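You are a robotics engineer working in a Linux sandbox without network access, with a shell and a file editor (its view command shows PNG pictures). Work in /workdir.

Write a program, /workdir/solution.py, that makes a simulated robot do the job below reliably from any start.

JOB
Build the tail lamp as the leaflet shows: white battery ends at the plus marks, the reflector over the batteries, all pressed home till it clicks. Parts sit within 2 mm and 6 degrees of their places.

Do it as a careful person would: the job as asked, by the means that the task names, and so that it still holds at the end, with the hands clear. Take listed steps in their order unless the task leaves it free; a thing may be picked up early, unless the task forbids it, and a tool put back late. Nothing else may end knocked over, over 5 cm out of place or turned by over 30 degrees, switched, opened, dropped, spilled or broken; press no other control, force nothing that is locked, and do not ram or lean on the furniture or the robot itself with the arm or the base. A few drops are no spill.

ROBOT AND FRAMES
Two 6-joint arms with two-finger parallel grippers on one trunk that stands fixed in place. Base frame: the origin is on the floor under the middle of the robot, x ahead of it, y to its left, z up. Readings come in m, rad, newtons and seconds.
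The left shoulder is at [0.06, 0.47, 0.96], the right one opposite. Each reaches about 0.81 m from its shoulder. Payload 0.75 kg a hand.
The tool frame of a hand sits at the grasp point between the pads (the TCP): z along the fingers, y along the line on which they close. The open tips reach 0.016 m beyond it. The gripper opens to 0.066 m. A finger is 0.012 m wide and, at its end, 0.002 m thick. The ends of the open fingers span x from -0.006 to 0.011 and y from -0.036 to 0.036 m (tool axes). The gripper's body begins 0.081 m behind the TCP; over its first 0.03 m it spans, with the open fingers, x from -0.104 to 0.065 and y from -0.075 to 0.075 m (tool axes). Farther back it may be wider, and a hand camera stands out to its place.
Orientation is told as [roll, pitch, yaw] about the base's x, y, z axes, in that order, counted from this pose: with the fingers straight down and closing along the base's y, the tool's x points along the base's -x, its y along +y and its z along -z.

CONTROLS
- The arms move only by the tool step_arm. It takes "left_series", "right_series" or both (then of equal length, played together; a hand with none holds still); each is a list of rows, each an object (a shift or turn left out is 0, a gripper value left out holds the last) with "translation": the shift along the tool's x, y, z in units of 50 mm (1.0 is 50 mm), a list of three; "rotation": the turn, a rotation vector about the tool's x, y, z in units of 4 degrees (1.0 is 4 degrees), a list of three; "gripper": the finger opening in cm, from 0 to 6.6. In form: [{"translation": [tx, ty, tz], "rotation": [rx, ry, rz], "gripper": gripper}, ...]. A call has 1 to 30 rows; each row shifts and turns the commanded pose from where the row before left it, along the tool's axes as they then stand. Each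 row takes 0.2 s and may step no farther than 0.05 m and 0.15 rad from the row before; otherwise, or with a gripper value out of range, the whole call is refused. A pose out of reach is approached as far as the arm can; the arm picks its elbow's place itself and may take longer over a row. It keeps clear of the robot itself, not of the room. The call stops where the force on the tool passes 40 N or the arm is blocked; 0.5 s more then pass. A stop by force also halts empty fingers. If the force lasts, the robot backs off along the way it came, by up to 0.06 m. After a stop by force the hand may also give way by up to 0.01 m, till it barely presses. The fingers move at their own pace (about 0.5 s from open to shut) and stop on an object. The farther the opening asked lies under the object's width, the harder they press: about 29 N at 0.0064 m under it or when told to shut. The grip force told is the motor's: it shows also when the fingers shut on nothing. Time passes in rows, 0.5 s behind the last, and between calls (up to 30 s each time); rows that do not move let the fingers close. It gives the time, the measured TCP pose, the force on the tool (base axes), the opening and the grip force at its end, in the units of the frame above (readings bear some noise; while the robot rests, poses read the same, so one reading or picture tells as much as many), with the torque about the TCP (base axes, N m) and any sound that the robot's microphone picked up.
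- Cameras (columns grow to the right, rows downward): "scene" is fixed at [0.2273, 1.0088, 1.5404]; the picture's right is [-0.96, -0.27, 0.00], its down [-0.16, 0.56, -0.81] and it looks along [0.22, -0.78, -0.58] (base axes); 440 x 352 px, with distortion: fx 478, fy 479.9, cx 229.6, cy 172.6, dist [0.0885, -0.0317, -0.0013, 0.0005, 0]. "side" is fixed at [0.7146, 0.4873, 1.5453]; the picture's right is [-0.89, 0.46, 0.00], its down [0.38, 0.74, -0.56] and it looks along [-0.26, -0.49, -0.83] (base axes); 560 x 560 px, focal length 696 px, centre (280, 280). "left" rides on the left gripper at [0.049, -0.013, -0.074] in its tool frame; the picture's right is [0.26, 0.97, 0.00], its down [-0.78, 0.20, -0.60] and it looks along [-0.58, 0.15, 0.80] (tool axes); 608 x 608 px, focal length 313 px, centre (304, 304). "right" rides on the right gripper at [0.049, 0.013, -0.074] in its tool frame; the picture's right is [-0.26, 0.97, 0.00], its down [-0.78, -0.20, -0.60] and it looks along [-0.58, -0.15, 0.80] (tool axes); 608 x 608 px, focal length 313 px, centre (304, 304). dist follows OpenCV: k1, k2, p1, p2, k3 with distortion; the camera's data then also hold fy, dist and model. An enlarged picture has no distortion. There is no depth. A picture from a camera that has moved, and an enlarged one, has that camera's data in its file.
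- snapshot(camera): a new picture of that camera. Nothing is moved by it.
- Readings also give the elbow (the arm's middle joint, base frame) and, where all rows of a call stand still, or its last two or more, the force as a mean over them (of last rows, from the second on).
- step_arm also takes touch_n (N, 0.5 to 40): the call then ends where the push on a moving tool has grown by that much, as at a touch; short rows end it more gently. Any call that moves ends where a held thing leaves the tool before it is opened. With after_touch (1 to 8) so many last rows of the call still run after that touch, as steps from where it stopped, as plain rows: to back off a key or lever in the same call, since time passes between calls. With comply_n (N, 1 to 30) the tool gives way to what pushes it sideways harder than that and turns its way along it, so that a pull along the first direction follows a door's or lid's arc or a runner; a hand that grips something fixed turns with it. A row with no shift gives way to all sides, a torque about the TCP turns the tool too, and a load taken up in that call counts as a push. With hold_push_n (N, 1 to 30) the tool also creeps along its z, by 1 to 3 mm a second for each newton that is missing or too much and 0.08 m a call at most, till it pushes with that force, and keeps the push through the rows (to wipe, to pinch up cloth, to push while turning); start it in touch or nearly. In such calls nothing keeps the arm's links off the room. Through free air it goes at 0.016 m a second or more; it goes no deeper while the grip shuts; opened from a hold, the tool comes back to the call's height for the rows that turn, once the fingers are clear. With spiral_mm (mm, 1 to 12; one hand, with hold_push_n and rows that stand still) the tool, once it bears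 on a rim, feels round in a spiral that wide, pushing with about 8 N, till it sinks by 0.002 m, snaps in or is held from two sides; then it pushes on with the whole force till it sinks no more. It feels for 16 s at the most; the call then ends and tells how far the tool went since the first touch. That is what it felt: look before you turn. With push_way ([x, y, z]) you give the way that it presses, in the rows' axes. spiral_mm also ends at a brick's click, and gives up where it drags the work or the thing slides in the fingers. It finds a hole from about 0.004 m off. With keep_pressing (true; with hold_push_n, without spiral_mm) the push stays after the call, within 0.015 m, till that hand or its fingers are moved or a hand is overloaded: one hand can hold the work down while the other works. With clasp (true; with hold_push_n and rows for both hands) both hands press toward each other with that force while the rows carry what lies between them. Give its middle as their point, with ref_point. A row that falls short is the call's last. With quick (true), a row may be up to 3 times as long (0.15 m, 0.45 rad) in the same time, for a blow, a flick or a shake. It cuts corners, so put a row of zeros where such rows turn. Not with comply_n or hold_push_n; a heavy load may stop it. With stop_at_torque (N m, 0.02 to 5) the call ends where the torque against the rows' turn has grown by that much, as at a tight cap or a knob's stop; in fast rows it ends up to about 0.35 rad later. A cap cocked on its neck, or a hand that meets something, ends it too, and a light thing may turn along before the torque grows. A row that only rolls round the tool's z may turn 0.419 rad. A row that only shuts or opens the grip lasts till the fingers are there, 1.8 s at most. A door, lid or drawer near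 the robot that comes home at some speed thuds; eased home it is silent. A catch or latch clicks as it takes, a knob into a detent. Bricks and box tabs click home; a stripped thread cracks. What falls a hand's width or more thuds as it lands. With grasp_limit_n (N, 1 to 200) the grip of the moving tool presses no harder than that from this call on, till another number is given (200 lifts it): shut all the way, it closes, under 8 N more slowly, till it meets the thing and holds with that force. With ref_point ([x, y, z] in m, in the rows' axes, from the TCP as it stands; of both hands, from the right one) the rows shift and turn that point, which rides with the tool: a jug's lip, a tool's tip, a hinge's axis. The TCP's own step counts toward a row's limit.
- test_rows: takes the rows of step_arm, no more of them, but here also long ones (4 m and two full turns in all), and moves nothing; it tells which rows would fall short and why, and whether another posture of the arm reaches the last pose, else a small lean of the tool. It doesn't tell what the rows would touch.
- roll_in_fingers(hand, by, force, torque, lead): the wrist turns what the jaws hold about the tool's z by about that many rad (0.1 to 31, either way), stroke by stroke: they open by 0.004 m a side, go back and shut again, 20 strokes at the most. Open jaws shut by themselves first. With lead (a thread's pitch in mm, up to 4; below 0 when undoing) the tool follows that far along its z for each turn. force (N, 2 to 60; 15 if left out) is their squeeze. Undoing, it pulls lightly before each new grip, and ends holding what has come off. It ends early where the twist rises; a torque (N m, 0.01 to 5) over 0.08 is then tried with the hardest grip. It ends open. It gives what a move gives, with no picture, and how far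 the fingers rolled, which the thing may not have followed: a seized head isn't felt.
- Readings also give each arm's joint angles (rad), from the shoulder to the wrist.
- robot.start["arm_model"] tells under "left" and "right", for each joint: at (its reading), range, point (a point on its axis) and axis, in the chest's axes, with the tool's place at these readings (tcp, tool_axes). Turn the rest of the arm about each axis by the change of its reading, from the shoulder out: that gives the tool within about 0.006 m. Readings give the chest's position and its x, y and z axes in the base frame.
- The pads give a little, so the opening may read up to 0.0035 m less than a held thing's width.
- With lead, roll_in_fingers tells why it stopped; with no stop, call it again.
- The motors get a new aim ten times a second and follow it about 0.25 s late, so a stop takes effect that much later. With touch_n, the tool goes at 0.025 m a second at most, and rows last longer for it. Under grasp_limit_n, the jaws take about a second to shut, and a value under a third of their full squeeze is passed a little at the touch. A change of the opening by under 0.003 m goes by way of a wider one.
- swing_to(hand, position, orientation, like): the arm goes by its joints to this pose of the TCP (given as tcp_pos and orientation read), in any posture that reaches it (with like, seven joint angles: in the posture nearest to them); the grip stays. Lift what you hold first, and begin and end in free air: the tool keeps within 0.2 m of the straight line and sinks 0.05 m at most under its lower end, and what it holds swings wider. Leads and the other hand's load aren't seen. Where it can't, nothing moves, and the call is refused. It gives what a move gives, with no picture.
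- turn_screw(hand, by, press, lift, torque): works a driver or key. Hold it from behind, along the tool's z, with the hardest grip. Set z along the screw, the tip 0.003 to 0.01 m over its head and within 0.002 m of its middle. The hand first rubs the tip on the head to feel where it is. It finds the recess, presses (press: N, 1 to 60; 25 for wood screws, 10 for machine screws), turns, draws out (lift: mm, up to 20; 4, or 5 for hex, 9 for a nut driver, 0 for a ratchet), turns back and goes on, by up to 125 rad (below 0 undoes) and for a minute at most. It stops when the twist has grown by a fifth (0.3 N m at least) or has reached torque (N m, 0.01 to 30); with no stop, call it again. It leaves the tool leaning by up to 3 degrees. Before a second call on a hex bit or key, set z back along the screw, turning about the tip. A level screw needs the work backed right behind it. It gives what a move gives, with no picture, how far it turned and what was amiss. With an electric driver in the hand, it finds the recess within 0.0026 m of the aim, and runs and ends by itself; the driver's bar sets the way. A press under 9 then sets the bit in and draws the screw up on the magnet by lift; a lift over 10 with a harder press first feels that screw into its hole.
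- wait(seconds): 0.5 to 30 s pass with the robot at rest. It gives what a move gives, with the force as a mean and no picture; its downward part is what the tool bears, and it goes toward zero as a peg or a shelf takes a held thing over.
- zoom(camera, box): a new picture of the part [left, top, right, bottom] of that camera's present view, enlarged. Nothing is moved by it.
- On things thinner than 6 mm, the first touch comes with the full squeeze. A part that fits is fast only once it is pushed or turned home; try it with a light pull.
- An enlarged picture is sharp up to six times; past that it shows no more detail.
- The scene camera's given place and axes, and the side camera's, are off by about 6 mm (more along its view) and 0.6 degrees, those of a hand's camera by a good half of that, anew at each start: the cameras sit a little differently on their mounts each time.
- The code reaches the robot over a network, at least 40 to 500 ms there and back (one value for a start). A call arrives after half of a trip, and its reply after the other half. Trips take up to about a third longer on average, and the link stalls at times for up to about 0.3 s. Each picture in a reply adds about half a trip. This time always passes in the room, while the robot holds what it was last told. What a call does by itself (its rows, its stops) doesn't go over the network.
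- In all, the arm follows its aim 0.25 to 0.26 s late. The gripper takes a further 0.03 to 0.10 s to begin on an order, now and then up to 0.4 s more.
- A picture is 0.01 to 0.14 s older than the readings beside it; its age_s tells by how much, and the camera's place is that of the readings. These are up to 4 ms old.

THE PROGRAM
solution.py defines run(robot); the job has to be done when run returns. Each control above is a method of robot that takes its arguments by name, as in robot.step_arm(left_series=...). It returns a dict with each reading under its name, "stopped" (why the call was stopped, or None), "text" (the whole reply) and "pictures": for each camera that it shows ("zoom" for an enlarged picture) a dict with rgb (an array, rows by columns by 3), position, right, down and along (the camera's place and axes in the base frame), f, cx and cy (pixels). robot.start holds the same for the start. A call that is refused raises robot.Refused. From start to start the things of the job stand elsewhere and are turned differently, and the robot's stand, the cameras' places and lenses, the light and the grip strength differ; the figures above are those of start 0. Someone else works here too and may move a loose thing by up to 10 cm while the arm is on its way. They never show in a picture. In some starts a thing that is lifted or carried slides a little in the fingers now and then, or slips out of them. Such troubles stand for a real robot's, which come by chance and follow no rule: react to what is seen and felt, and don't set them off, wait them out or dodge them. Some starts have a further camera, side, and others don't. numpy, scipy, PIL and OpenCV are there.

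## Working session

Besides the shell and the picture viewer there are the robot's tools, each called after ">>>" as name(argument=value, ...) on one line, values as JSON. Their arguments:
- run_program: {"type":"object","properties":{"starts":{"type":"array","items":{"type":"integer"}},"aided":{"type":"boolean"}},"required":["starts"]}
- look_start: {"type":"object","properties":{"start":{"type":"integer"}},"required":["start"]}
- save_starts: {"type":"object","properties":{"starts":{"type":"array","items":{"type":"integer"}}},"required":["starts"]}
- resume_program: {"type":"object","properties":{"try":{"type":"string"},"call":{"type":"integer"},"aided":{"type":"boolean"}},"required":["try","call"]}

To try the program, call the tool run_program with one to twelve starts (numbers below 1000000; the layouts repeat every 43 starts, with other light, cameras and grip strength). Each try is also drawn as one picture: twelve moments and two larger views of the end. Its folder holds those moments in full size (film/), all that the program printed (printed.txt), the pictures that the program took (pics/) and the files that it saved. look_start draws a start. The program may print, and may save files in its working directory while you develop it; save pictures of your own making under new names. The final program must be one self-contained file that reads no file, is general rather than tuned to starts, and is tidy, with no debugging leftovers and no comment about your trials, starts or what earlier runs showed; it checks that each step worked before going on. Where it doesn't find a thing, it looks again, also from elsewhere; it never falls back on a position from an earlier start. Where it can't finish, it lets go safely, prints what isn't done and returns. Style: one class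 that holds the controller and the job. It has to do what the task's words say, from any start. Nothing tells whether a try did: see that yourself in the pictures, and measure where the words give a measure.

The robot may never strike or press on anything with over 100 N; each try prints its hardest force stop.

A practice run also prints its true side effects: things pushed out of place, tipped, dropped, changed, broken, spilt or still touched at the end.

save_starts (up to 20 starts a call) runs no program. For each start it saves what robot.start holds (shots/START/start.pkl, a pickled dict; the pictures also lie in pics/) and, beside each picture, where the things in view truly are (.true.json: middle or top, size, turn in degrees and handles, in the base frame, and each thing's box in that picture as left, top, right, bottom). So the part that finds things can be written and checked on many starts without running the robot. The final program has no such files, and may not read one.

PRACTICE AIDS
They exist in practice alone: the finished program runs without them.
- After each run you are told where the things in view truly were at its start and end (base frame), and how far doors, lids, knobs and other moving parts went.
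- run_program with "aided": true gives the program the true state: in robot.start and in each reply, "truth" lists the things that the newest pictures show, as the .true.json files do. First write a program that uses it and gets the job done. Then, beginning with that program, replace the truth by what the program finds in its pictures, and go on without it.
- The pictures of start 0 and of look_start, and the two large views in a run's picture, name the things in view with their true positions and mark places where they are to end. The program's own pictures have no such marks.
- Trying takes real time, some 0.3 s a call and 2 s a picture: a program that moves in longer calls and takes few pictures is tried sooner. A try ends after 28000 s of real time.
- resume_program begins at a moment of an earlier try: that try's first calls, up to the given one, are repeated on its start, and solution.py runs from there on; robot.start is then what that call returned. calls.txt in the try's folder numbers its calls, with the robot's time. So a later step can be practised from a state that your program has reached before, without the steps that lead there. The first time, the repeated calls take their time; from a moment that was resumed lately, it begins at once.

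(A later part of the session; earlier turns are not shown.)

```bash
cd /workdir && cat src/plan.py
```

```text
from calib import *

# ---------------------------------------------------------------- grasps, steps and the choice among them

def grasp(x, z, yaw, lean, width, heel=0, cost=0.0, fits=True):
    """A way to hold a part: the fingertips' place in its frame (mm), their angles (degrees) and the width held."""
    z += 4 * abs(np.sin(lean * DEG))
    cost += 0.5 * (lean / (30 if lean > 0 else 20)) ** 2 + 0.3 * (x / 30) ** 2 + 0.1 * abs(heel)
    return SimpleNamespace(tool=pinch(x, 0, z, yaw * DEG, lean * DEG, heel * DEG), point=shift(x, 0, z),
                           width=width * MM, cost=cost, fits=fits)


def plain_grasps(z, widths, leans):
    return [grasp(0, z, yaw + end, lean, width) for yaw, width in widths for end in (0, 180) for lean in leans]


def grasps_of(name):
    leans = (-16, -8, 0, 8, 16, 24)
    ends = [(0, 1), (180, -1)]
    if name == "base":
        return ([grasp(way * x, 1.5, yaw, lean, 58) for yaw, way in ends for x in (0, 15, 30) for lean in (*leans, 32, 40)]
                + [grasp(52.75, 6, yaw, lean, 2.5, cost=0.8, fits=False) for yaw in (90, -90) for lean in (16, 24, 32, 40)])
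    if name == "lens":
        upright = [(x, lean, x > 0 and x + 1.4 * lean >= 30 and lean < 40) for x in (0, 20, 32) for lean in (*leans, 32, 40)]
        return ([grasp(way * x, 14, yaw, lean, 58, cost=-0.3 * fits, fits=fits) for yaw, way in ends for x, lean, fits in upright]
                + [grasp(way * x, 11, yaw, lean, 58, heel, fits=False) for yaw, way in ends
                   for x, lean in ((0, 16), (15, 32), (35, 40)) for heel in (-13, 13)])
    return {"battery": plain_grasps(-2, [(0, 14)], (*leans, 32)),
            "circuit board": plain_grasps(-1, [(0, 38), (90, 38)], leans),
            "mirror block": plain_grasps(3.5, [(0, 37), (90, 22)], (*leans, 32, 40)),
            "seal": plain_grasps(-1.3, [(0, 58)], leans),
            "reflector": plain_grasps(4, [(0, 44), (90, 52)], leans)}[name]


def step(name, seat, entry, play, care, dip=0.0, clicks=True):
    """A step of the leaflet: the part's seat in the base, the height over it at which the part is guided, and its play
    (mm); what an awkward posture costs; and how far one corner leads (below 0 for a part that goes into a recess)."""
    return SimpleNamespace(name=name, seat=shift(*seat), entry=entry, play=play, care=care, dip=dip, clicks=clicks)


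STEPS = [
    step("battery", (-23, 13, 13.5), 11.5, 0.6, 0.7),
    step("battery", (-23, -13, 13.5), 11.5, 0.6, 0.7),
    step("circuit board", (29, 0, 12), 5, 0.5, 1.0),
    step("mirror block", (35, 0, 13.6), 8.5, 0.6, 0.7),
    step("seal", (0, 0, 5), 6.3, 0.6, 1.5, dip=2.6),
    step("lens", (0, 0, 7.3), 4, 0.6, 1.5, dip=2.4),
    step("reflector", (-26, 0, 31.3), 2, 0.5, 1.5, dip=-1.7),
]
GRASPS = {name: grasps_of(name) for name in KINDS}
MOVE_COSTS = {"base": 1.0, "lens": 0.8, "mirror block": 0.8, "reflector": 2.0, "circuit board": 6.0, "battery": 6.0, "seal": 6.0}


def strain(arm, tools, care=0.0):
    """How awkward poses of the tool are for an arm; endless where it can't take them. Care asks for a bent elbow."""
    cost = np.full(len(tools), np.inf)
    near = np.linalg.norm(wrist_of(arm.chain, tools), axis=1) < arm.chain.lengths.sum() - 5 * MM
    offset, sag, _ = np.split(arm.errors, 3)
    q = inverse(arm.chain, tools[near]) - offset - sag * [0, -0.55, -0.3, 0, 0, 0]
    low, high = arm.chain.limits.T
    room = np.minimum(q - low, high - q).min(1)
    straight = 12 * care * np.maximum(1.05 - q[:, 2], 0) ** 2 + 10 * np.maximum(0.75 - q[:, 2], 0) ** 2
    able = (room > 0.22) & (q[:, 2] > (0.58 if care else STRAIGHT_ELBOW + 0.1))
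    cost[near] = np.where(able, straight + 0.3 * q[:, 3] ** 2 + 0.01 * q[:, 5] ** 2, np.inf)
    return cost


def clearance(points, obstacles):
    """How far points are, across the table, from the nearest of some rectangles (pose, half sizes in mm, top)."""
    least = np.full(points.shape[:-1], np.inf)
    for T, half, _ in obstacles:
        beyond = np.abs(carry(inv(T), points)[..., :2]) - half * MM
        least = np.minimum(least, np.linalg.norm(np.maximum(beyond, 0), axis=-1) + np.minimum(beyond.max(-1), 0))
    return least


def free_places(name, ground, obstacles, height):
    """Poses at which a part can lie on the known ground (a convex polygon) with room for the fingers."""
    half, bounds = KINDS[name].half, ConvexHull(ground).equations
    xs, ys = (np.arange(a, b, 15 * MM) for a, b in zip(ground.min(0), ground.max(0)))
    x, y, yaw = (a.ravel() for a in np.meshgrid(xs, ys, np.arange(0, 360, 20 if half.max() > 30 else 45) * DEG))
    places = np.tile(pose(z=height - KINDS[name].foot * MM), (len(x), 1, 1))
    places[:, :3, :3] = Rotation.from_rotvec(np.outer(yaw, UP)).as_matrix()
    places[:, 0, 3], places[:, 1, 3] = x, y

    def rim(points):
        return (places[:, None, :3, :3] @ points[..., None])[..., 0] + places[:, None, :3, 3]

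    feet = rim(np.c_[outline(*half * 0.7), np.zeros(4)] * MM)
    places = places[(feet[..., :2] @ bounds[:, :2].T + bounds[:, 2] < 0).all((1, 2))]
    room = np.vstack([loop(outline(*half + (6 if half.max() > 30 else 14, 14), 10), 0, 15)[:, :3], np.zeros(3)])
    return places[clearance(rim(room), obstacles).min(1) > 4 * MM]


def holding_costs(arms, grasps, places, care=0.0):
    """For each arm and grasp (rows), the cost of holding a part at each place."""
    return np.array([strain(arm, places @ g.tool, care) + g.cost / 2 for arm in arms for g in grasps])


def hand_points(opening):
    """Points of the fingers and of the gripper's body that come lowest, in the tool frame."""
    fingers = [(x, side * (opening / MM / 2 + out), z) for side in (1, -1)
               for x, out, z in ((0, 3, 16), (9, 3, 16), (-5, 8, 3), (12, 8, 3), (-10, 13, -10), (14, 13, -10))]
    body = [(x, y, -81) for x in (-104, 65) for y in (-75, 0, 75)]
    return np.array(fingers + body) * MM


def crowding(held, place, obstacles):
    """A cost for open fingers or a hand that would come down on a neighbouring thing."""
    points = carry(place @ held.tool, hand_points(min(held.width + 14 * MM, WIDE_OPEN)))
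    depths = [np.minimum(2 * MM - clearance(points, [thing]), thing[2] + 2 * MM - points[:, 2]).max() for thing in obstacles]
    return 0.8 * max([0, *depths]) / MM
```

```bash
cd /workdir && sed -n 1,360p src/job.py
```

```text
from plan import *

# ---------------------------------------------------------------- the controller and the job

STIFFNESS = np.array([43, 265, 227, 10, 37, 10])  # N m per rad
SAG = np.array([0, 12, 6, 3.3, 3.3, 0]) / STIFFNESS  # rad per m of lever
FRICTION = np.array([4, 12, 9, 1, 1, 4]) * 1e-3  # rad that a sliding joint trails its aim
SCATTER = np.array([1.5, 3, 4, 2, 3.5, 3]) * 1e-3  # rad round the place where it comes to rest
RUN_UP = np.array([6, 8, 10, 12, 14, 14]) * 1e-3  # rad that make sure that it breaks loose
CARRY_HEIGHT = 50 * MM
WORK_AREA = np.array([[0.1, -0.4], [0.74, 0.45]])
# Where the hands look from: the arm, its fingertips' x and y (mm) and its lean (degrees).
LOOKOUTS = [[(0, 300, 170, -4), (0, 370, 170, 4), (0, 440, 170, 12), (1, 300, -90, -4), (1, 370, -90, 4), (1, 440, -90, 12)],
            [(1, 250, -190, -8), (1, 360, -200, 0), (1, 460, -180, 14), (1, 390, -10, 8),
             (0, 250, 70, -8), (0, 390, 50, 8), (0, 330, 290, 0), (0, 450, 260, 14)]]


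def lifted(T, height):
    return pose(z=height) @ T


def apart(a, b):
    return np.linalg.norm(a[:2, 3] - b[:2, 3])


def turn_between(a, b):
    return abs(wrap(yaw_of(a) - yaw_of(b)))


def gripper_row(opening):
    return {"gripper": float(np.clip(opening * 100, 0, 6.6))}


class LampBuilder:
    def __init__(self, robot):
        self.robot = robot
        start = robot.start
        chest = frame(np.array(start["chest axes"]).T, start["chest position"])
        self.arms = [
            SimpleNamespace(name=name, index=index, chain=chain_of(start["arm_model"][name], chest), errors=np.zeros(18),
                            lag=np.c_[np.zeros(6), SAG, FRICTION], lens=view_of(start["pictures"][name]),
                            lag_doubt=np.array([np.diag([4e-3, 0.3 * s, 0.3 * f + 1e-3]) ** 2 for s, f in zip(SAG, FRICTION)]),
                            held=None, parked=False, eye_fits=[])
            for index, name in enumerate(("left", "right"))]
        self.parts = [SimpleNamespace(name=name, kind=KINDS[name], pose=None, spot=None, home=None)
                      for name in ["base"] + [s.name for s in STEPS]]
        self.lamp = self.parts[0]
        self.steps = list(STEPS)
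        self.table = TABLE_GUESS
        self.sightings, self.boards, self.ground = [], {}, np.zeros((0, 2))
        self.failed_grasps = []
        self.clicks = 0
        self.note(start)
        for arm in self.arms:
            arm.aim = arm.q.copy()
            arm.eye = arm.given_eye = inv(forward(arm.chain, arm.q)[0]) @ arm.lens.read

    # ------------------------------------------------------------ moving

    def note(self, reply):
        for arm in self.arms:
            turn = Rotation.from_euler("xyz", reply[f"{arm.name}_orientation"]).as_matrix()
            q = np.array(reply[f"{arm.name}_joint angles"])[JOINTS]
            T, moves = forward(arm.chain, q)
            miss = gap(frame(turn @ TOOL_DOWN, reply[f"{arm.name}_tcp_pos"]), T)
            weight = np.array([15, 15, 15, 1, 1, 1]) ** 2
            arm.q = q + np.linalg.solve(moves.T * weight @ moves + np.eye(6), moves.T * weight @ miss)
            arm.width = reply[f"{arm.name}_width"]
        self.clicks += any(sound in str(reply.get("heard")) for sound in ("snap", "click"))

    def play(self, arm, rows):
        """Run rows on one arm. Returns whether nothing stopped it."""
        reply = self.robot.step_arm(**{f"{arm.name}_series": rows})
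        self.note(reply)
        if reply["stopped"]:
            arm.aim = self.aim_for(arm, arm.q)
            arm.lag_doubt[:, 0, 0] += 1e-4
        return not reply["stopped"]

    def check_hold(self, arm):
        part = arm.held
        if part and arm.width < max(part.grasp.width - 5 * MM, 0.5 * MM):
            arm.held = part.pose = None
            raise RuntimeError(f"the {part.name} is not in the fingers")

    def tool(self, arm):
        return true_tool(arm, arm.q)[0]

    def lag_terms(self, arm, q, ways):
        """What a joint's lag behind its aim grows with: a bias, the weight's lever and the way it slides."""
        return np.c_[np.ones(6), forward(arm.chain, q)[1][2], ways]

    def aim_for(self, arm, q, ways=np.zeros(6)):
        return q + (arm.lag * self.lag_terms(arm, q, ways)).sum(1)

    def drive(self, arm, aims, opening=None, speed=25 * MM):
        """Lead the joints' aims through the given angles. Returns whether nothing stopped the arm."""
        path = [arm.aim]
        for aim in aims:
            change = aim - path[-1]
            moves = forward(arm.chain, aim)[1] @ change
            count = max(np.linalg.norm(moves[:3]) / speed, np.linalg.norm(moves[3:]) / 0.1, np.abs(change).max() / 0.1)
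            path += list(np.linspace(path[-1], aim, int(count) + 2)[1:])
        poses = [forward(arm.chain, aim)[0] for aim in path + path[-1:]]
        steps = [twist(inv(a) @ b) for a, b in zip(poses, poses[1:])]
        rows = [{"translation": (s[:3] / (50 * MM)).tolist(), "rotation": (s[3:] / (4 * DEG)).tolist()} for s in steps]
        if opening is not None:
            rows[0].update(gripper_row(opening))
        arm.parked = False
        for first in range(0, len(rows), 30):
            free = self.play(arm, rows[first:first + 30])
            if free:
                arm.aim = path[min(first + 30, len(path) - 1)]
            self.check_hold(arm)
            if not free:
                return False
        return True

    def follow(self, arm, path, opening=None, speed=25 * MM, touching=False):
        """Take the joints along a path and, in free air, learn how far they trail their aims."""
        changes = np.diff([arm.q, *path], axis=0)
        ways = np.sign(changes) * (np.abs(changes) > 1e-3)
        aims = [self.aim_for(arm, q, way) for q, way in zip([arm.q, *path], [ways[0], *ways])]
        arm.lag_doubt[:, 0, 0] += (5e-4 + min(0.01 * np.abs(path[-1] - arm.q).max(), 4e-3)) ** 2
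        if not self.drive(arm, aims, opening, speed):
            return False
        terms = self.lag_terms(arm, arm.q, ways[-1])
        for j in np.flatnonzero(ways[-1] * (not touching)):
            spread = arm.lag_doubt[j] @ terms[j]
            gain = spread / (terms[j] @ spread + SCATTER[j] ** 2)
            arm.lag[j] += gain * np.clip(arm.aim[j] - arm.q[j] - arm.lag[j] @ terms[j], -0.02, 0.02)
            arm.lag_doubt[j] -= np.outer(gain, spread)
        return True

    def miss_of(self, arm, goal, point):
        """How far a point of the tool (its pose in the tool frame) is from its goal, in the goal's axes."""
        T, moves = true_tool(arm, arm.q)
        here, back = T @ point, np.kron(np.eye(2), goal[:3, :3].T)
        moves = moves[:, :6]
        moves[:3] += np.cross(moves[3:].T, here[:3, 3] - T[:3, 3]).T
        return back @ gap(goal, here), back @ moves

    def is_at(self, arm, goal, point, tolerance):
        return np.all(np.abs(self.miss_of(arm, goal, point)[0]) < tolerance)

    def nudge(self, arm, goal, point, tolerance):
        """Correct a small miss with as few joints as will do, since each one that moves adds scatter."""
        miss, moves = self.miss_of(arm, goal, point)
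        lifts = (goal[:3, :3] @ moves[:3])[2]
        miss, moves = miss / tolerance, moves / tolerance[:, None]
        choices = []
        for bits in range(1, 64):
            used = (bits >> np.arange(6)) & 1
            slope = moves * used
            change = np.linalg.solve(slope.T @ slope + 30 * np.eye(6), slope.T @ miss)
            choices.append((((miss - slope @ change) ** 2).sum() + 0.03 * ((slope * SCATTER) ** 2).sum() + 0.1 * used.sum(),
                            bits, change))
        change = min(choices)[2]
        change /= max(np.abs(change).max() / 0.08, 1)
        ways = np.sign(np.where(np.abs(lifts) > 0.1, -lifts, change)) * (change != 0)
        run_up = np.where(change * ways > RUN_UP, 0, ways * (np.minimum(change * ways, 0) - RUN_UP))
        path = [arm.q + run_up, arm.q + change]
        return self.follow(arm, path if run_up.any() else path[1:], speed=5 * MM)

    def home_in(self, arm, goal, point, tolerance, tries=10):
        """Nudge until the readings put a point of the tool at its goal."""
        for _ in range(tries):
            if self.is_at(arm, goal, point, tolerance):
                return True
            self.nudge(arm, goal, point, tolerance)
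        return self.is_at(arm, goal, point, tolerance)

    def bear_down(self, arm, force, point):
        """Aim so that a point of the tool pushes straight down with a force."""
        here = pose(*(self.tool(arm) @ point)[:3, 3])
        lifts = self.miss_of(arm, here, point)[1][2]
        rest = self.aim_for(arm, arm.q, -np.sign(lifts) * (np.abs(lifts) > 0.1))
        return self.drive(arm, [rest - force * lifts / STIFFNESS], speed=3 * MM)

    def relax(self, arm):
        self.drive(arm, [self.aim_for(arm, arm.q)], speed=6 * MM)

    def grip(self, arm, opening):
        self.play(arm, [gripper_row(opening), {}, {}])

    def joints(self, arm, goal):
        q = read_joints(arm, goal)
        if q is None:
            raise RuntimeError(f"a pose is out of the {arm.name} arm's reach")
        return q

    def glide(self, arm, goal, opening=None, speed=8 * MM, touching=False):
        """Move the tool along a short, nearly straight way."""
        q = self.joints(arm, goal)
        if np.abs(q - arm.q).max() > 1:
            return self.travel(arm, goal, opening)
        return self.follow(arm, [q], opening, speed, touching)

    def raised(self, arm, q, height):
        """Joint angles with the tool higher up: straight above if that is in reach, else by the shoulder alone."""
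        T, moves = true_tool(arm, q)
        above = read_joints(arm, lifted(T, height))
        return above if above is not None and np.abs(above - q).max() < 1 else q + np.eye(6)[1] * height / moves[2, 1]

    def rise(self, arm, height):
        self.follow(arm, [self.raised(arm, arm.q, height)], speed=6 * MM, touching=True)

    def travel(self, arm, goal, opening=None):
        """Move the tool to a pose by a way that stays above the things on the table."""
        points = hand_points(arm.width)
        if arm.held:
            points = np.vstack([points, carry(arm.held.grip, corners(arm.held.kind))])

        def high(q):
            lack = self.table + CARRY_HEIGHT - carry(true_tool(arm, q)[0], points)[:, 2].min()
            return self.raised(arm, q, lack) if lack > 0 else q

        end = self.joints(arm, goal)
        first, last = high(arm.q), high(end)
        way = [high(q) for q in np.linspace(first, last, int(np.abs(last - first).max() / 0.15) + 2)] + [end]
        way = [q for q, before in zip(way, [arm.q] + way) if np.abs(q - before).max() > 5e-3]
        if not self.follow(arm, way or [end], opening):
            raise RuntimeError(f"the {arm.name} arm was stopped on its way")
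        return True

    def park(self, arm):
        if not arm.parked:
            self.travel(arm, pinch(250, 400 * (1 - 2 * arm.index), 950, np.pi))
            arm.parked = True

    def make_room(self, arm):
        self.park(self.arms[1 - arm.index])

    # ------------------------------------------------------------ seeing

    def picture(self, arm, points=None):
        """A new view of a hand's camera, enlarged round the given points (camera frame)."""
        if points is not None:
            lens = arm.lens
            pixels = np.clip(project(lens, points), 0, lens.size)
            low, high = pixels.min(0), pixels.max(0)
            side = int(np.clip((high - low).max() + 30, 110, lens.size.min()))
            left, top = np.clip((low + high - side) / 2, 0, lens.size - side).astype(int).tolist()
            if side < 0.85 * lens.size.min():
                box = [left, top, left + side, top + side]
                return view_of(self.robot.zoom(camera=arm.name, box=box)["pictures"]["zoom"])
        return view_of(self.robot.snapshot(camera=arm.name)["pictures"][arm.name])

    def find_fingertips(self, arm, view):
        """Measure where the hand's camera truly sits from the open fingers that it shows."""
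        fingers = moved(shape([fingers_shape(arm.width).edges], []), inv(arm.given_eye))
        arm.eye_fits.append(best_fit(view, fingers, np.eye(4), np.array([2.5, 2.5, 4.5, 5, 5, 5]) * MM, tries=14))
        arm.eye = arm.given_eye @ inv(max(arm.eye_fits, key=merit).T)

    def camera(self, arm):
        return self.tool(arm) @ arm.eye

    def covers(self, arm, with_held=True):
        """The solids of the fingers and of what they hold, in the camera's frame."""
        solids = moved(fingers_shape(arm.width), inv(arm.eye)).solids
        if arm.held and with_held:
            solids += moved(arm.held.kind.form, inv(arm.eye) @ arm.held.grip).solids
        return solids

    def levels(self, part):
        """The heights over the table at which a part may lie flat."""
        return [level * MM for level in ([BOARDS[part.name][0]] if part.name in BOARDS else []) + [-part.kind.foot]]

    def record(self, arm, q, part, fit):
        """Keep a sighting of a resting part, in place of any from the same posture."""
        if part.spot is None:
            T = true_tool(arm, q)[0] @ arm.eye @ fit.T
            level = min(self.levels(part), key=lambda height: abs(T[2, 3] - self.table - height))
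            slack = doubt(1000, 0.7, 0.3, 90) * [1, 1, 1, 20 if part.name == "battery" else 1, 1, 1]
            part.spot = SimpleNamespace(pose=T, height=level, slack=slack)
        self.sightings = [s for s in self.sightings
                          if s.spot is not part.spot or s.arm is not arm or np.abs(s.q - q).max() > 0.03]
        self.sightings.append(SimpleNamespace(arm=arm, q=q, spot=part.spot, T=fit.T, weight=fit.weight))

    def calibrate(self):
        self.table = adjust(self.arms, self.sightings, self.table)
        for part in self.parts:
            if part.spot and part.pose is not None:
                part.pose = part.spot.pose

    def fit_either_end(self, view, part, guess, spread, covers, tries):
        ends = [guess, guess @ pose(yaw=np.pi)] if part.name in ("base", "lens") else [guess]
        return max((best_fit(view, part.kind.form, end, spread, covers, tries) for end in ends), key=merit)

    def sight(self, arm, part, far):
        """Find a resting part near its known pose, from afar or close by. Returns whether it is there."""
        camera, covers, part_kind = self.camera(arm), self.covers(arm), part.kind
        guess = inv(camera) @ part.pose
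        view = self.picture(arm, carry(guess, corners(part_kind, 16 if far else 5)))
        fits = [best_fit(view, part_kind.form, guess, doubt(4, 2.5, 1.2, 2.5) if far else doubt(1.5, 1, 0.7, 1), covers, 4)]
        if far or fits[0].score < part_kind.sharpness + 0.05:
            middle = part.pose[:2, 3]
            for _, place in likely_places(view, camera, clear_of(view, covers), part_kind, part.pose[2, 3],
                                          middle - 25 * MM, middle + 25 * MM, 1):
                if (part_kind.turnable or part.name in ("base", "lens")) and turn_between(place, part.pose) > np.pi / 2:
                    place = place @ pose(yaw=np.pi)
                fits.append(best_fit(view, part_kind.form, inv(camera) @ place, doubt(3.5, 3, 1.5, 6), covers, 6))
        fit = max(fits, key=merit)
        if fit.score < part_kind.sharpness or fit.count < 40:
            return False
        if apart(camera @ fit.T, part.pose) > (12 if far else 4) * MM or turn_between(camera @ fit.T, part.pose) > 5 * DEG:
            part.spot = None
        self.record(arm, arm.q, part, fit)
        self.calibrate()
        part.pose = self.camera(arm) @ fit.T
        return True

    def candidates(self, arm, view, part, lenient):
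        """Things in a view that have a part's colours and, enlarged, its edges."""
        camera, covers, found = self.camera(arm), self.covers(arm), []
        clear = clear_of(view, covers)
        for level in self.levels(part)[:2 if lenient else 1]:
            for likeness, place in likely_places(view, camera, clear, part.kind, self.table + level, *WORK_AREA, 3):
                taken = any(other.pose is not None and apart(other.pose, place) < 12 * MM
                            for other in self.parts if other.name in (part.name, "lens"))
                if likeness < part.kind.likeness - 0.1 * lenient or taken or self.is_seated(part, place):
                    continue
                guess = inv(camera) @ place
                close = self.picture(arm, carry(guess, corners(part.kind, 8)))
                fit = self.fit_either_end(close, part, guess, doubt(6, 10, 4, 6), covers, 5)
                if fit.score > part.kind.sharpness and fit.count > 60:
                    found.append(SimpleNamespace(arm=arm, q=arm.q, fit=fit, pose=camera @ fit.T, level=level,
                                                 worth=fit.score + likeness))
        return found

    def is_seated(self, part, place):
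        """Whether a place is that of a like part that already sits in the lamp."""
        return self.lamp.pose is not None and any(apart(self.lamp.pose @ s.seat, place) < 9 * MM and s.name == part.name
                                                  for s in STEPS[:len(STEPS) - len(self.steps)])

    def survey(self):
        """Look over the table for every part whose place is unknown, from other lookouts too if need be."""
        for attempt, lookouts in enumerate(LOOKOUTS * 2):
            missing = [part for part in self.parts if part.pose is None]
            if not missing:
                return
            found = {part.name: [] for part in missing}
            for index, x, y, lean in lookouts:
                arm = self.arms[index]
                self.make_room(arm)
                self.travel(arm, pinch(x, y, 1040 - 40 * (attempt // 2), np.pi, lean * DEG), WIDE_OPEN)
                view = self.picture(arm)
                if len(arm.eye_fits) < 3:
                    self.find_fingertips(arm, view)
                for name, part in {part.name: part for part in missing}.items():
                    found[name] += self.candidates(arm, view, part, lenient=attempt > 0 or len(self.ground) > 0)
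            for part in missing:
                self.identify(part, found[part.name])
            self.calibrate()
            for part in missing:
                self.map_round(part)
        missing = [part.name for part in self.parts if part.pose is None]
        if missing:
            raise LookupError(f"not found: {', '.join(missing)}")
```

```bash
cd /workdir && sed -n 360,700p src/job.py
```

```text
    def identify(self, part, found):
        """Take the best of the candidates for a part, with those that show the same thing."""
        def same(a, b):
            turn = turn_between(a.pose, b.pose)
            turn = min(turn, np.pi - turn) if part.kind.turnable else turn
            return apart(a.pose, b.pose) < (20 if a.arm is b.arm else 60) * MM and turn < 15 * DEG

        if not found:
            return
        best = max(found, key=lambda a: a.worth + 0.04 * min(sum(same(a, b) for b in found), 3))
        part.pose, part.spot = best.pose, None
        for other in sorted((other for other in found if same(best, other)), key=lambda other: other is not best):
            found.remove(other)
            if turn_between(other.pose, best.pose) > np.pi / 2:
                flip = np.kron(np.eye(2), np.diag([-1, -1, 1]))
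                other.fit.T, other.fit.weight = other.fit.T @ pose(yaw=np.pi), flip @ other.fit.weight @ flip
            self.record(other.arm, other.q, part, other.fit)
        if not len(self.ground):
            part.spot.height = best.level

    def map_round(self, part):
        """Note the board under a part, and that there is table under both."""
        if part.pose is None:
            return
        things = [(part.pose, part.kind.half)]
        if part.name in ("battery", "circuit board") and part.spot.height > 12 * MM:
            _, middle, half = BOARDS[part.name]
            things.append((pose(*part.pose[:3, 3], yaw_of(part.pose)) @ shift(*middle), np.array(half, float)))
            self.boards[part.name] = (*things[-1], self.table + 10 * MM)
        for T, half in things:
            self.ground = np.vstack([self.ground, carry(T, np.c_[outline(*half), np.zeros(4)] * MM)[:, :2]])

    def measure_held(self, arm, view=None):
        """Measure how the held part lies in the fingers. Returns how far (m) it has slid since the last look."""
        part, covers = arm.held, self.covers(arm, False)
        guess = inv(arm.eye) @ part.grip
        fit = None
        if view is not None:
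            fit = best_fit(view, part.kind.form, guess, doubt(0.25, 0.25, 0.4, 0.2), covers)
        if fit is None or fit.score < 0.8 * part.held_score:
            view = view or self.picture(arm, carry(guess, corners(part.kind, 5)))
            fits = [fit or best_fit(view, part.kind.form, guess, doubt(1.5, 1.2, 2, 1), covers, 5)]
            if fits[0].score < max(part.kind.sharpness + 0.08, 0.8 * part.held_score):
                across = np.abs(part.grasp.tool[:3, 1])
                spread = np.r_[(4 - 3 * across) * MM, (1.5 + 7 * across) * DEG]
                fits.append(best_fit(view, part.kind.form, guess, spread, covers, 16))
            fit = max(fits, key=merit)
            part.held_score = fit.score
        if fit.score < 0.8 * part.kind.sharpness:
            raise RuntimeError(f"the {part.name} can't be made out in the fingers")
        part.grip = arm.eye @ fit.T
        return np.abs(carry(inv(guess) @ fit.T, corners(part.kind)) - corners(part.kind)).max()

    def compare(self, arm, far=False):
        """Measure the held part and the lamp in one picture."""
        part, lamp, camera = arm.held, self.lamp, self.camera(arm)
        guess = inv(camera) @ lamp.pose
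        view = self.picture(arm, np.vstack([carry(inv(arm.eye) @ part.grip, corners(part.kind)),
                                            carry(guess, corners(lamp.kind))]))
        self.measure_held(arm, view)
        covers = self.covers(arm)
        fit = best_fit(view, lamp.kind.form, guess, doubt(2.5, 1.2, 0.6, 1.2) if far else doubt(1.2, 0.6, 0.3, 0.6), covers, 3)
        if fit.score < lamp.kind.sharpness + 0.06:
            fit = max(fit, best_fit(view, lamp.kind.form, guess, doubt(6, 1.2, 0.6, 4), covers, 24), key=merit)
        if fit.score < lamp.kind.sharpness - 0.04 or fit.count < 30:
            lamp.pose = lamp.spot = None
            raise RuntimeError("the lamp is not where it was")
        lamp.pose, lamp.spot = camera @ fit.T, None

    # ------------------------------------------------------------ planning

    def obstacles(self, part):
        others = [(other.pose, other.kind.half, other.pose[2, 3] + other.kind.top * MM)
                  for other in self.parts if other is not part]
        return others + list(self.boards.values())

    def handling(self, part):
        """The places where a part lies or may be put, and for each arm and grasp the cost of holding it there."""
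        obstacles, grasps = self.obstacles(part), GRASPS[part.name]
        own = [part.pose, part.pose @ pose(yaw=np.pi)] if part.kind.turnable else [part.pose]
        places = np.concatenate([own, free_places(part.name, self.ground, obstacles, self.table)])
        costs = holding_costs(self.arms, grasps, places)
        below = [thing for thing in obstacles if clearance(part.pose[:3, 3], [thing]) > 0]
        costs[:, :len(own)] += np.tile([[crowding(g, place, below) for place in own] for g in grasps], (2, 1))
        for row, (arm, g) in enumerate((arm, g) for arm in self.arms for g in grasps):
            costs[row] += 0.5 * sum(a is arm and b is g for a, b in self.failed_grasps)
            if part is self.lamp and not g.fits and len(self.steps) < len(STEPS) - 2:
                costs[row] = np.inf
        return places, costs, len(own)

    def choice(self, part, row):
        grasps = GRASPS[part.name]
        return self.arms[row // len(grasps)], grasps[row % len(grasps)]

    def fetching(self, part):
        """For each arm and grasp, the cost of getting a part so into the hand, and the first move toward that."""
        places, costs, own = self.handling(part)
        start = costs[:, :own].argmin(1)
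        direct = costs[:, :own].min(1)
        firsts = [(row, places[start[row]], None) for row in range(len(costs))]
        if len(places) == own:
            return direct, firsts
        carried = direct[:, None] + costs[:, own:] + MOVE_COSTS[part.name]
        carrier = carried.argmin(0)
        relayed = carried.min(0) + costs[:, own:]
        for row, stop in enumerate(relayed.argmin(1)):
            if relayed[row, stop] < direct[row]:
                firsts[row] = (carrier[stop], places[start[carrier[stop]]], places[own + stop])
        return np.minimum(direct, relayed.min(1)), firsts

    def next_move(self):
        """The first move of the cheapest way through the steps that are left: the part, the arm, the grasp,
        the part's pose as it is to be taken, and the place to put it (None for its seat)."""
        places, carrying, _ = self.handling(self.lamp)
        value = np.zeros(len(places))
        for step, part in zip(self.steps[::-1], self.parts[:0:-1]):
            fetch, firsts = self.fetching(part)
            grasps = GRASPS[part.name]
            fitting = holding_costs(self.arms, grasps, places @ step.seat, step.care) + fetch[:, None]
            fitting[~np.tile([g.fits for g in grasps], 2)] = np.inf
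            value = value + np.minimum(fitting.min(0), 200 if step is not self.steps[0] else np.inf)
            row, taken, target = firsts[fitting[:, 0].argmin()]
            move = (part, *self.choice(part, row), taken, target)
            for _ in range(2):
                onward = carrying + value
                moving = carrying + onward.min(1)[:, None] + MOVE_COSTS["base"]
                if moving[:, 0].min() < value[0]:
                    row = moving[:, 0].argmin()
                    move = (self.lamp, *self.choice(self.lamp, row), places[0], places[onward[row].argmin()])
                value = np.minimum(value, moving.min(0))
        if not np.isfinite(value[0]):
            raise LookupError(f"there is no way to bring the {part.name} and the lamp together")
        return move

    # ------------------------------------------------------------ handling

    def look_at(self, arm, part, tool_in_part):
        """Look at a part from above a pose of the tool. Returns whether it lay where it was thought to."""
        expected = part.pose
        lack = part.kind.top * MM + 45 * MM - carry(tool_in_part, TIP)[2]
        self.make_room(arm)
        for more in (0, 50 * MM):
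            self.travel(arm, lifted(expected @ tool_in_part, lack + more), WIDE_OPEN)
            if self.sight(arm, part, far=True):
                return apart(part.pose, expected) < 20 * MM and turn_between(part.pose, expected) < 12 * DEG
        part.pose = part.spot = None
        raise RuntimeError(f"the {part.name} is not where it was")

    def pick(self, arm, part, held):
        """Take a part up with a grasp and measure it in the fingers."""
        point = inv(held.tool) @ held.point
        hover = part.kind.top * MM - held.point[2, 3] + 7 * MM

        def above(height):
            return lifted(part.pose @ held.point, height)

        self.glide(arm, above(hover) @ inv(point))
        self.home_in(arm, above(hover), point, doubt(2, 3, 1.5, 1.5))
        if not self.sight(arm, part, far=False):
            raise RuntimeError(f"the {part.name} can't be made out from close by")
        if held.width + 14 * MM < WIDE_OPEN:
            self.grip(arm, held.width + 14 * MM)
        self.home_in(arm, above(hover), point, doubt(1, 3, 1.2, 1))
        self.glide(arm, above(0.5 * MM) @ inv(point), speed=4 * MM, touching=True)
        depth = 1.0 if part.name in ("circuit board", "seal", "reflector") else 1.5
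        if not (self.is_at(arm, above(0), point, doubt(5, 4.5, 4, 4))
                and self.home_in(arm, above(0), point, doubt(2.8, depth, 2.5, 2.5), 8)):
            raise RuntimeError(f"the fingers didn't get round the {part.name}")
        slid = twist(held.tool @ inv(self.tool(arm)) @ part.pose)
        across = np.abs(held.tool[:3, 1]) > 0.7
        part.grip = inv(held.tool) @ untwist(slid * np.r_[~across, across])
        self.grip(arm, 0)
        if abs(arm.width - held.width + MM) > 3 * MM or arm.width < 0.5 * MM:
            part.spot = None
            raise RuntimeError(f"the fingers didn't close on the {part.name}")
        if part.home is None or not self.is_on_lamp(part):
            part.home = part.pose
        arm.held, part.grasp, part.spot, part.held_score = part, held, None, 0.0
        self.rise(arm, 25 * MM)
        self.measure_held(arm)

    def is_on_lamp(self, part):
        return part is not self.lamp and clearance(part.pose[:3, 3], [(self.lamp.pose, self.lamp.kind.half, 0)]) < 0

    def let_go(self, arm, room):
        """Open the fingers by some room and lift them off."""
        part = arm.held
        self.relax(arm)
        part.pose, arm.held = self.tool(arm) @ part.grip, None
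        self.grip(arm, part.grasp.width + room)
        self.rise(arm, 22 * MM)
        self.follow(arm, [self.raised(arm, arm.q, 25 * MM)], WIDE_OPEN)

    def put_down(self, arm, place):
        part = arm.held
        self.travel(arm, lifted(place, 14 * MM) @ inv(part.grip))
        self.measure_held(arm)
        self.home_in(arm, lifted(place, 7 * MM), part.grip, doubt(1.5, 2.5, 1.5, 2), 6)
        for depth in (2.5 * MM, 6 * MM):
            self.glide(arm, lifted(place, -depth) @ inv(part.grip), speed=3 * MM, touching=True)
            if self.miss_of(arm, lifted(place, -depth), part.grip)[0][2] < -2 * MM:
                break
        self.let_go(arm, 10 * MM)
        part.pose = pose(*part.pose[:2, 3], place[2, 3], yaw_of(part.pose))
        if not self.sight(arm, part, far=True):
            part.pose = None

    def lower_into_seat(self, arm, step):
        """One try at bringing the held part down past what guides it. Returns its height (mm) over the seat."""
        part, lamp = arm.held, self.lamp
        camera_side = np.sign(carry(inv(lamp.pose @ step.seat), self.camera(arm)[:3, 3])[:2])
        pitch, roll = abs(step.dip) / (2 * part.kind.half - 8 * (step.dip > 0)) * camera_side * [1, -1]

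        def at(height, aside=0.0, tilt=1.0):
            x, y = aside * np.sign(step.dip) * camera_side
            return lamp.pose @ step.seat @ shift(x, y, height) @ pose(pitch=tilt * pitch, roll=tilt * roll)

        def lower(goal):
            self.glide(arm, goal @ inv(part.grip), speed=1.5 * MM, touching=True)

        hover = step.entry + abs(step.dip) + 2.3
        tolerance = np.r_[doubt(step.play, 1.4, 0.9, 0)[:5], step.play / part.kind.half.max()]
        self.glide(arm, at(hover + 1.5, 1.5) @ inv(part.grip), speed=4 * MM)
        for _ in range(5):
            self.home_in(arm, at(hover, 1.5), part.grip, tolerance)
            self.compare(arm)
            if self.is_at(arm, at(hover, 1.5), part.grip, 1.3 * tolerance):
                break
        if step.dip:
            lower(at(step.entry - 0.7, 1.5))
            lower(at(step.entry - 1.2, -2))
            lower(at(-0.5, -2.5, 0))
        else:
            lower(at(max(step.entry - 5, 0)))
            if step.entry > 6 and self.is_at(arm, at(step.entry - 5), part.grip, doubt(9, 3, 9, 9)):
                lower(at(0))
        self.compare(arm, far=True)
        return -self.miss_of(arm, at(0, tilt=0), part.grip)[0][2] / MM

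    def press_home(self, arm, point, clicks):
        """Press harder and harder till a click beyond the given count is heard."""
        for force in (6, 12, 19, 26):
            if self.clicks > clicks:
                break
            self.bear_down(arm, force, point)
        self.relax(arm)
        return self.clicks > clicks

    def fit_in(self, arm, step):
        """Bring the held part to its seat and press it home."""
        part, lamp, clicks = arm.held, self.lamp, self.clicks

        def high():
            return lamp.pose @ step.seat @ shift(z=step.entry + abs(step.dip) + 14)

        self.travel(arm, high() @ inv(part.grip))
        for _ in range(5):
            self.compare(arm, far=True)
            self.home_in(arm, high(), part.grip, doubt(2.5, 4, 2, 2), 4)
            height = self.lower_into_seat(arm, step)
            if height < max(step.entry - 1.8, 3) or self.clicks > clicks:
                if self.press_home(arm, part.grip, clicks) or not step.clicks:
                    break
            self.rise(arm, (step.entry + 10 - min(height, step.entry)) * MM)
        else:
            raise RuntimeError(f"the {part.name} didn't go home")
        self.let_go(arm, 1.5 * MM if part.name == "circuit board" else 6 * MM)
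        self.accept(arm, part, step, self.clicks > clicks)

    def accept(self, arm, part, step, clicked):
        """Look at the lamp with its new part, and count the step as done if the part sits in its place."""
        lamp = self.lamp
        bare, lamp.kind = lamp.kind, with_part(lamp.kind, part.name, step.seat)
        if not self.sight(arm, lamp, far=True):
            lamp.pose = None
        self.steps.remove(step)
        self.parts.remove(part)

    # ------------------------------------------------------------ the job

    def advance(self):
        self.survey()
        part, arm, held, taken, target = self.next_move()
        self.failed_grasps.append((arm, held))
        if turn_between(taken, part.pose) > np.pi / 2:
            part.pose, part.spot = taken, None
        step = self.steps[0]
        if target is None and not self.look_at(arm, self.lamp, step.seat @ held.tool):
            return
        if not self.look_at(arm, part, held.tool):
            return
        self.pick(arm, part, held)
        if target is None:
            self.fit_in(arm, step)
        else:
            self.put_down(arm, target)
        self.failed_grasps.clear()

    def free_hands(self):
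        """Put back what a hand holds, and lift both hands off."""
        for arm in self.arms:
            if arm.held:
                try:
                    self.put_down(arm, arm.held.home)
                except RuntimeError as trouble:
                    print(f"While putting back: {trouble}.")
                    if arm.held:
                        self.let_go(arm, 10 * MM)
            elif not arm.parked:
                self.relax(arm)
                self.grip(arm, max(arm.width + 8 * MM, 30 * MM))
                self.rise(arm, 30 * MM)

    def build(self):
        try:
            for _ in range(45):
                if not self.steps:
                    break
                try:
                    self.advance()
                except RuntimeError as trouble:
                    print(f"Trying again: {trouble}.")
                    self.free_hands()
        except LookupError as trouble:
            print(f"Giving up: {trouble}.")
        for arm in self.arms:
            self.park(arm)
        print(f"Not done: {', '.join(step.name for step in self.steps)}." if self.steps else "The lamp is built.")


def run(robot):
    LampBuilder(robot).build()
```

```bash
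cd /workdir && cat exp/common.py t7.py lay.py sv.py mont.py
```

```text
import pickle,time,json
np.set_printoptions(precision=2,suppress=True,linewidth=200)
SC=np.array([MM]*3+[DEG]*3)
class OutOfReach(Exception): pass
NAMES={'lamp base':'base','red lens':'lens','white seal':'seal','circuit board':'circuit board','red reflector':'reflector','mirror block':'mirror block','green battery':'battery'}
def draw(view,items,gam=0.65):
    im=np.ascontiguousarray((255*(view.rgb[...,::-1]/255.)**gam).astype('uint8'))
    cols=[(0,255,0),(255,0,255),(255,255,0),(0,255,255),(255,0,0)]
    for k,it in enumerate(items):
        rows,_=visible_edges(view,it[0],it[1],it[2] if len(it)>2 else ())
        for u in project(view,carry(it[1],rows[:,:3])):
            cv2.circle(im,(int(u[0]*16),int(u[1]*16)),10,cols[k%5],-1,cv2.LINE_AA,4)
    return im
_n=[0]
def show(tag,view,items):
    _n[0]+=1; cv2.imwrite(f'd{_n[0]:03d}_{tag}.jpg'.replace(' ','_'),draw(view,items))
def truth_parts(start):
    out=[]
    for t in start['truth']:
        if t['name'] in NAMES:
            n=NAMES[t['name']]; z=.757 if n=='battery' else t['foot_top_z'][0]
            sl=np.array([1,1,.3*MM,.2*DEG,.2*DEG,1.]) if n!='battery' else np.array([1,1,1*MM,.2*DEG,6*DEG,1.])
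            out.append(SimpleNamespace(name=n,kind=KINDS[n],spot=SimpleNamespace(pose=pose(*t['centre'][:2],z,t['yaw']*DEG),height=z-.74,slack=sl)))
    return out
def sight(b,arm,part,spread,tries=1,tag=None):
    G=inv(b.camera(arm))@part.spot.pose; v=b.picture(arm,carry(G,corners(part.kind)*1.2)); cov=b.finger_covers(arm)
    f=best_fit(v,part.kind.form,G,spread,cov,tries)
    if tag: show(tag,v,[(part.kind.form,f.T,cov)])
    return f,twist(inv(G)@f.T)/SC
def say(b,tag):
    return
    if r.get('heard') or r['stopped']: print('    >>>',tag,r.get('heard'),r['stopped'])
def calibrate(b,arm,base):
    for k,(z,yaw,lean) in enumerate([(110,0,10),(110,180,10),(70,0,20),(70,180,20),(70,90,20),(70,-90,20)]):
        try: b.travel(arm,base.spot.pose@pinch(0,0,z,yaw*DEG+np.pi,lean*DEG))
        except OutOfReach: continue
        n=sum(s.arm is arm for s in b.sightings)
        f,d=sight(b,arm,base,doubt(12,8,3,4) if n<1 else doubt(4,3,1,2),16 if n<1 else 5); print('cal',round(f.score,2),f.count,d); b.record(arm,base,f)
def park(b,arm): b.travel(arm,pinch(250,400*(1-2*arm.index),950,np.pi))
def pick(b,arm,part,x,z,yaw,lean,width):
    G=pinch(x,0,z,yaw,lean); pt=inv(G)@shift(x,0,z); at=lambda h:part.spot.pose@shift(x,0,z+h); top=part.kind.top-z
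    b.travel(arm,at(top+40)@inv(pt),.066)
    f,d=sight(b,arm,part,doubt(4,2,1,2),8,'see_'+part.name); b.record(arm,part,f); print(part.name,'far',round(f.score,2),f.count,d)
    b.glide(arm,at(top+7)@inv(pt)); b.home_in(arm,at(top+7),pt,doubt(1.5,3,1.5,1))
    f,d=sight(b,arm,part,doubt(1.5,1,.7,1),3); b.record(arm,part,f); print(part.name,'near',round(f.score,2),f.count,d)
    b.grip(arm,min(width+14,66)*MM)
    b.home_in(arm,at(top+7),pt,doubt(1,3,1.2,.8))
    b.glide(arm,at(.5)@inv(pt),speed=4*MM); m0=b.miss_of(arm,at(0),pt)[0]/SC
    ok=b.home_in(arm,at(0),pt,doubt(2.5,1.1,2,2),6); print('  down',m0,b.miss_of(arm,at(0),pt)[0]/SC,ok)
    part.grip=inv(b.tool(arm))@part.spot.pose
    b.grip(arm,0); say(b,'shut'); print('  width',arm.width,b.reply[arm.name+'_grasp_force'])
    cur=inv(G)@np.eye(4); g=twist(inv(cur)@part.grip); g[[1,3,5]]=0; part.grip=cur@untwist(g)
    b.glide(arm,lifted(b.tool(arm),.03))
    G=inv(arm.eye)@part.grip; v=b.picture(arm,carry(G,corners(part.kind))); cov=b.finger_covers(arm)
    f=best_fit(v,part.kind.form,G,doubt(1.5,1,2,1),cov,5); show('held_'+part.name,v,[(part.kind.form,f.T,cov)]); print('  held',round(f.score,2),f.count,twist(inv(G)@f.T)/SC,arm.width)
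    part.grip=arm.eye@f.T
def both(b,arm,part,base,form,tag=None,sp=1):
    Gh=inv(arm.eye)@part.grip; Gb=inv(b.camera(arm))@base.spot.pose; cov=b.finger_covers(arm)
    v=b.picture(arm,np.vstack([carry(Gh,corners(part.kind)),carry(Gb,corners(base.kind))]))
    fh=best_fit(v,part.kind.form,Gh,doubt(.7,.7,1,.5),cov,2); cb=cov+moved(part.kind.form,fh.T).solids
    fb=best_fit(v,form,Gb,doubt(sp,sp*.7,.4*sp,.5*sp),cb,3)
    if tag: show(tag,v,[(part.kind.form,fh.T,cov),(form,fb.T,cb)])
    part.grip=arm.eye@fh.T; base.spot.pose=b.camera(arm)@fb.T
    return 'held %.2f %d %s base %.2f %d %s'%(fh.score,fh.count,twist(inv(Gh)@fh.T)/SC,fb.score,fb.count,twist(inv(Gb)@fb.T)/SC)
class Counted:
    def __init__(s,robot): s.r=robot; s.n=0; s.start=robot.start; s.Refused=robot.Refused
    def __getattr__(s,k):
        f=getattr(s.r,k)
        def g(**a):
            s.n+=1; r=f(**a)
            if r.get('heard') or r.get('stopped'): print('   [call',s.n,'heard',r.get('heard'),'stopped',r.get('stopped'),']')
            return r
        return g
def checkpoint(b,tag,extra):
    d={k:v for k,v in b.__dict__.items() if k not in('robot','reply')}
    pickle.dump((d,extra),open(f'ck_{tag}.pkl','wb')); print('#### checkpoint',tag,'call',b.robot.n)
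def restore(robot,path):
    d,extra=pickle.load(open(path,'rb')); b=LampBuilder.__new__(LampBuilder); b.__dict__.update(d); b.robot=Counted(robot); b.reply=robot.start
    return b,extra
def refit(v,form,G,spread,cov,good=.36):
    f=best_fit(v,form,G,spread,cov,3)
    if f.score<good: f=max(f,best_fit(v,form,G,doubt(7,2,1,4),cov,24),key=merit); print('      (wide search)',round(f.score,2))
    return f
def both(b,arm,part,base,form,tag=None,sp=1):
    Gh=inv(arm.eye)@part.grip; Gb=inv(b.camera(arm))@base.spot.pose; cov=b.finger_covers(arm)
    v=b.picture(arm,np.vstack([carry(Gh,corners(part.kind)),carry(Gb,corners(base.kind))]))
    fh=best_fit(v,part.kind.form,Gh,doubt(.7,.7,1,.5),cov,2); cb=cov+moved(part.kind.form,fh.T).solids
    fb=refit(v,form,Gb,doubt(sp,sp*.7,.4*sp,.5*sp),cb)
    if tag: show(tag,v,[(part.kind.form,fh.T,cov),(form,fb.T,cb)])
    part.grip=arm.eye@fh.T; base.spot.pose=b.camera(arm)@fb.T
    return 'held %.2f %d %s base %.2f %d %s'%(fh.score,fh.count,twist(inv(Gh)@fh.T)/SC,fb.score,fb.count,twist(inv(Gb)@fb.T)/SC)
from sv import *
from job import *
from lay import things
import time
def world(n,rng=None):
    s=pickle.load(open(f'shots/{n}/start.pkl','rb')); b=LampBuilder(SimpleNamespace(start=s))
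    th=[t for t in things(n) if t['name'] in NAMES]
    for p in b.parts:
        t=next(t for t in th if NAMES[t['name']]==p.name); th.remove(t)
        p.pose=pose(*t['centre'][:2],.757 if p.name=='battery' else t['foot_top_z'][0],t['yaw']*DEG); p.spot=SimpleNamespace(height=p.pose[2,3]-.74); b.map_round(p)
    return b
if __name__=='__main__':
  for n in map(int,sys.argv[1:]):
    try: b=world(n)
    except StopIteration: print(n,'incomplete'); continue
    t0=time.time(); out=[]
    for k in range(20):
        if not b.steps: break
        try: part,arm,g,taken,target=b.next_move()
        except LookupError as e: out.append(str(e)); break
        lean=np.degrees(np.arcsin(-g.tool[2,0])); q1=inverse(arm.chain,taken@g.tool)[2]
        dest=target if target is not None else b.lamp.pose@b.steps[0].seat; q2=inverse(arm.chain,dest@g.tool)[2]
        out.append(f"{part.name[:4]}:{arm.name[0]}{lean:.0f}({q1:.2f},{q2:.2f})"+(f">[{dest[0,3]:.2f},{dest[1,3]:.2f},{yaw_of(dest)/DEG:.0f}]" if target is not None else '')+('!' if not g.fits else ''))
        if target is None: b.steps.pop(0); b.parts.remove(part)
        else: part.pose=target
    print(n,f'{(time.time()-t0)/k:.1f}s',' '.join(out),flush=True)
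from dev import *
import json
def things(n):
    th={}
    for c in('side','scene','left','right'):
        for t in json.load(open(f'shots/{n}/pics/000_{c}.true.json'))['things']: th[(t['name'],tuple(t['centre']))]=t
    return list(th.values())
if __name__=='__main__':
  ims=[]
  for n in range(20):
    im=np.full((400,400,3),255,np.uint8); P=lambda p:(int(200-p[1]*400),int(380-p[0]*400))
    for y in(.47,-.47):
        cv2.circle(im,P((.06,y)),int(.59*400),(200,200,200),1)
    for t in things(n):
        col={'lamp base':(0,0,0),'red lens':(0,0,200),'white seal':(200,200,0),'circuit board':(0,150,0),'red reflector':(0,0,255),'mirror block':(255,0,255),'green battery':(0,200,0),'ribbed board':(50,120,170)}.get(t['name'],(150,150,150))
        c=carry(truthT(t),np.c_[outline(t['size'][0]/2,t['size'][1]/2),np.zeros(4)])
        cv2.polylines(im,[np.array([P(p) for p in c])],True,col,1,cv2.LINE_AA)
        if t['name']=='mirror block': print(n,t['centre'],t['yaw'],end=' | ')
    cv2.putText(im,str(n),(5,20),0,.7,(0,0,0),2); ims.append(im[40:360,40:360].copy()); cv2.putText(ims[-1],str(n),(5,20),0,.7,(0,0,0),2)
  mont(ims,'v/a.png',5,320)
from dev import *
from calib import *
import glob,json
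NAMES={'lamp base':'base','red lens':'lens','white seal':'seal','circuit board':'circuit board','red reflector':'reflector','mirror block':'mirror block','green battery':'battery'}
def load(n):
    out,t0=pickle.load(open(f'runs/017_start{n}/survey.pkl','rb')); th={}
    for t in t0+[t for o in out for t in o['truth']]:
        if t['name'] in NAMES: th[t['name'],tuple(t['centre'])]=t
    return out,[(NAMES[t['name']],pose(*t['centre'][:2],.757 if t['name']=='green battery' else t['foot_top_z'][0],t['yaw']*DEG)) for t in th.values()]
if __name__=='__main__':
    mont([o['pic']['rgb'][...,::-1] for n in(2,3,6,8) for o in load(n)[0]],'v/a.png',6,330)
    for n in range(10):
        out=load(n)[0]; print(n,[twist(inv(load(0)[0][k]['eye'])@out[k]['eye'])/np.array([MM]*3+[DEG]*3) for k in(0,3)])
import cv2,numpy as np,sys
def mont(fs,out,cols=3,sz=608):
    ims=[]
    for f in fs:
        im=cv2.imread(f) if isinstance(f,str) else f
        h,w=im.shape[:2]; s=sz/max(h,w)
        im=cv2.resize(im,(int(w*s),int(h*s)),interpolation=cv2.INTER_AREA if s<1 else cv2.INTER_CUBIC)
        c=np.zeros((sz,sz,3),np.uint8); c[:im.shape[0],:im.shape[1]]=im
        if isinstance(f,str): cv2.putText(c,f.split('/')[-1][:-4],(4,16),0,0.55,(0,255,255),1)
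        ims.append(c)
    while len(ims)%cols: ims.append(ims[0]*0)
    cv2.imwrite(out,np.vstack([np.hstack(ims[i:i+cols]) for i in range(0,len(ims),cols)]))
if __name__=='__main__':
    mont(sys.argv[4:],sys.argv[1],int(sys.argv[2]),int(sys.argv[3]))
```

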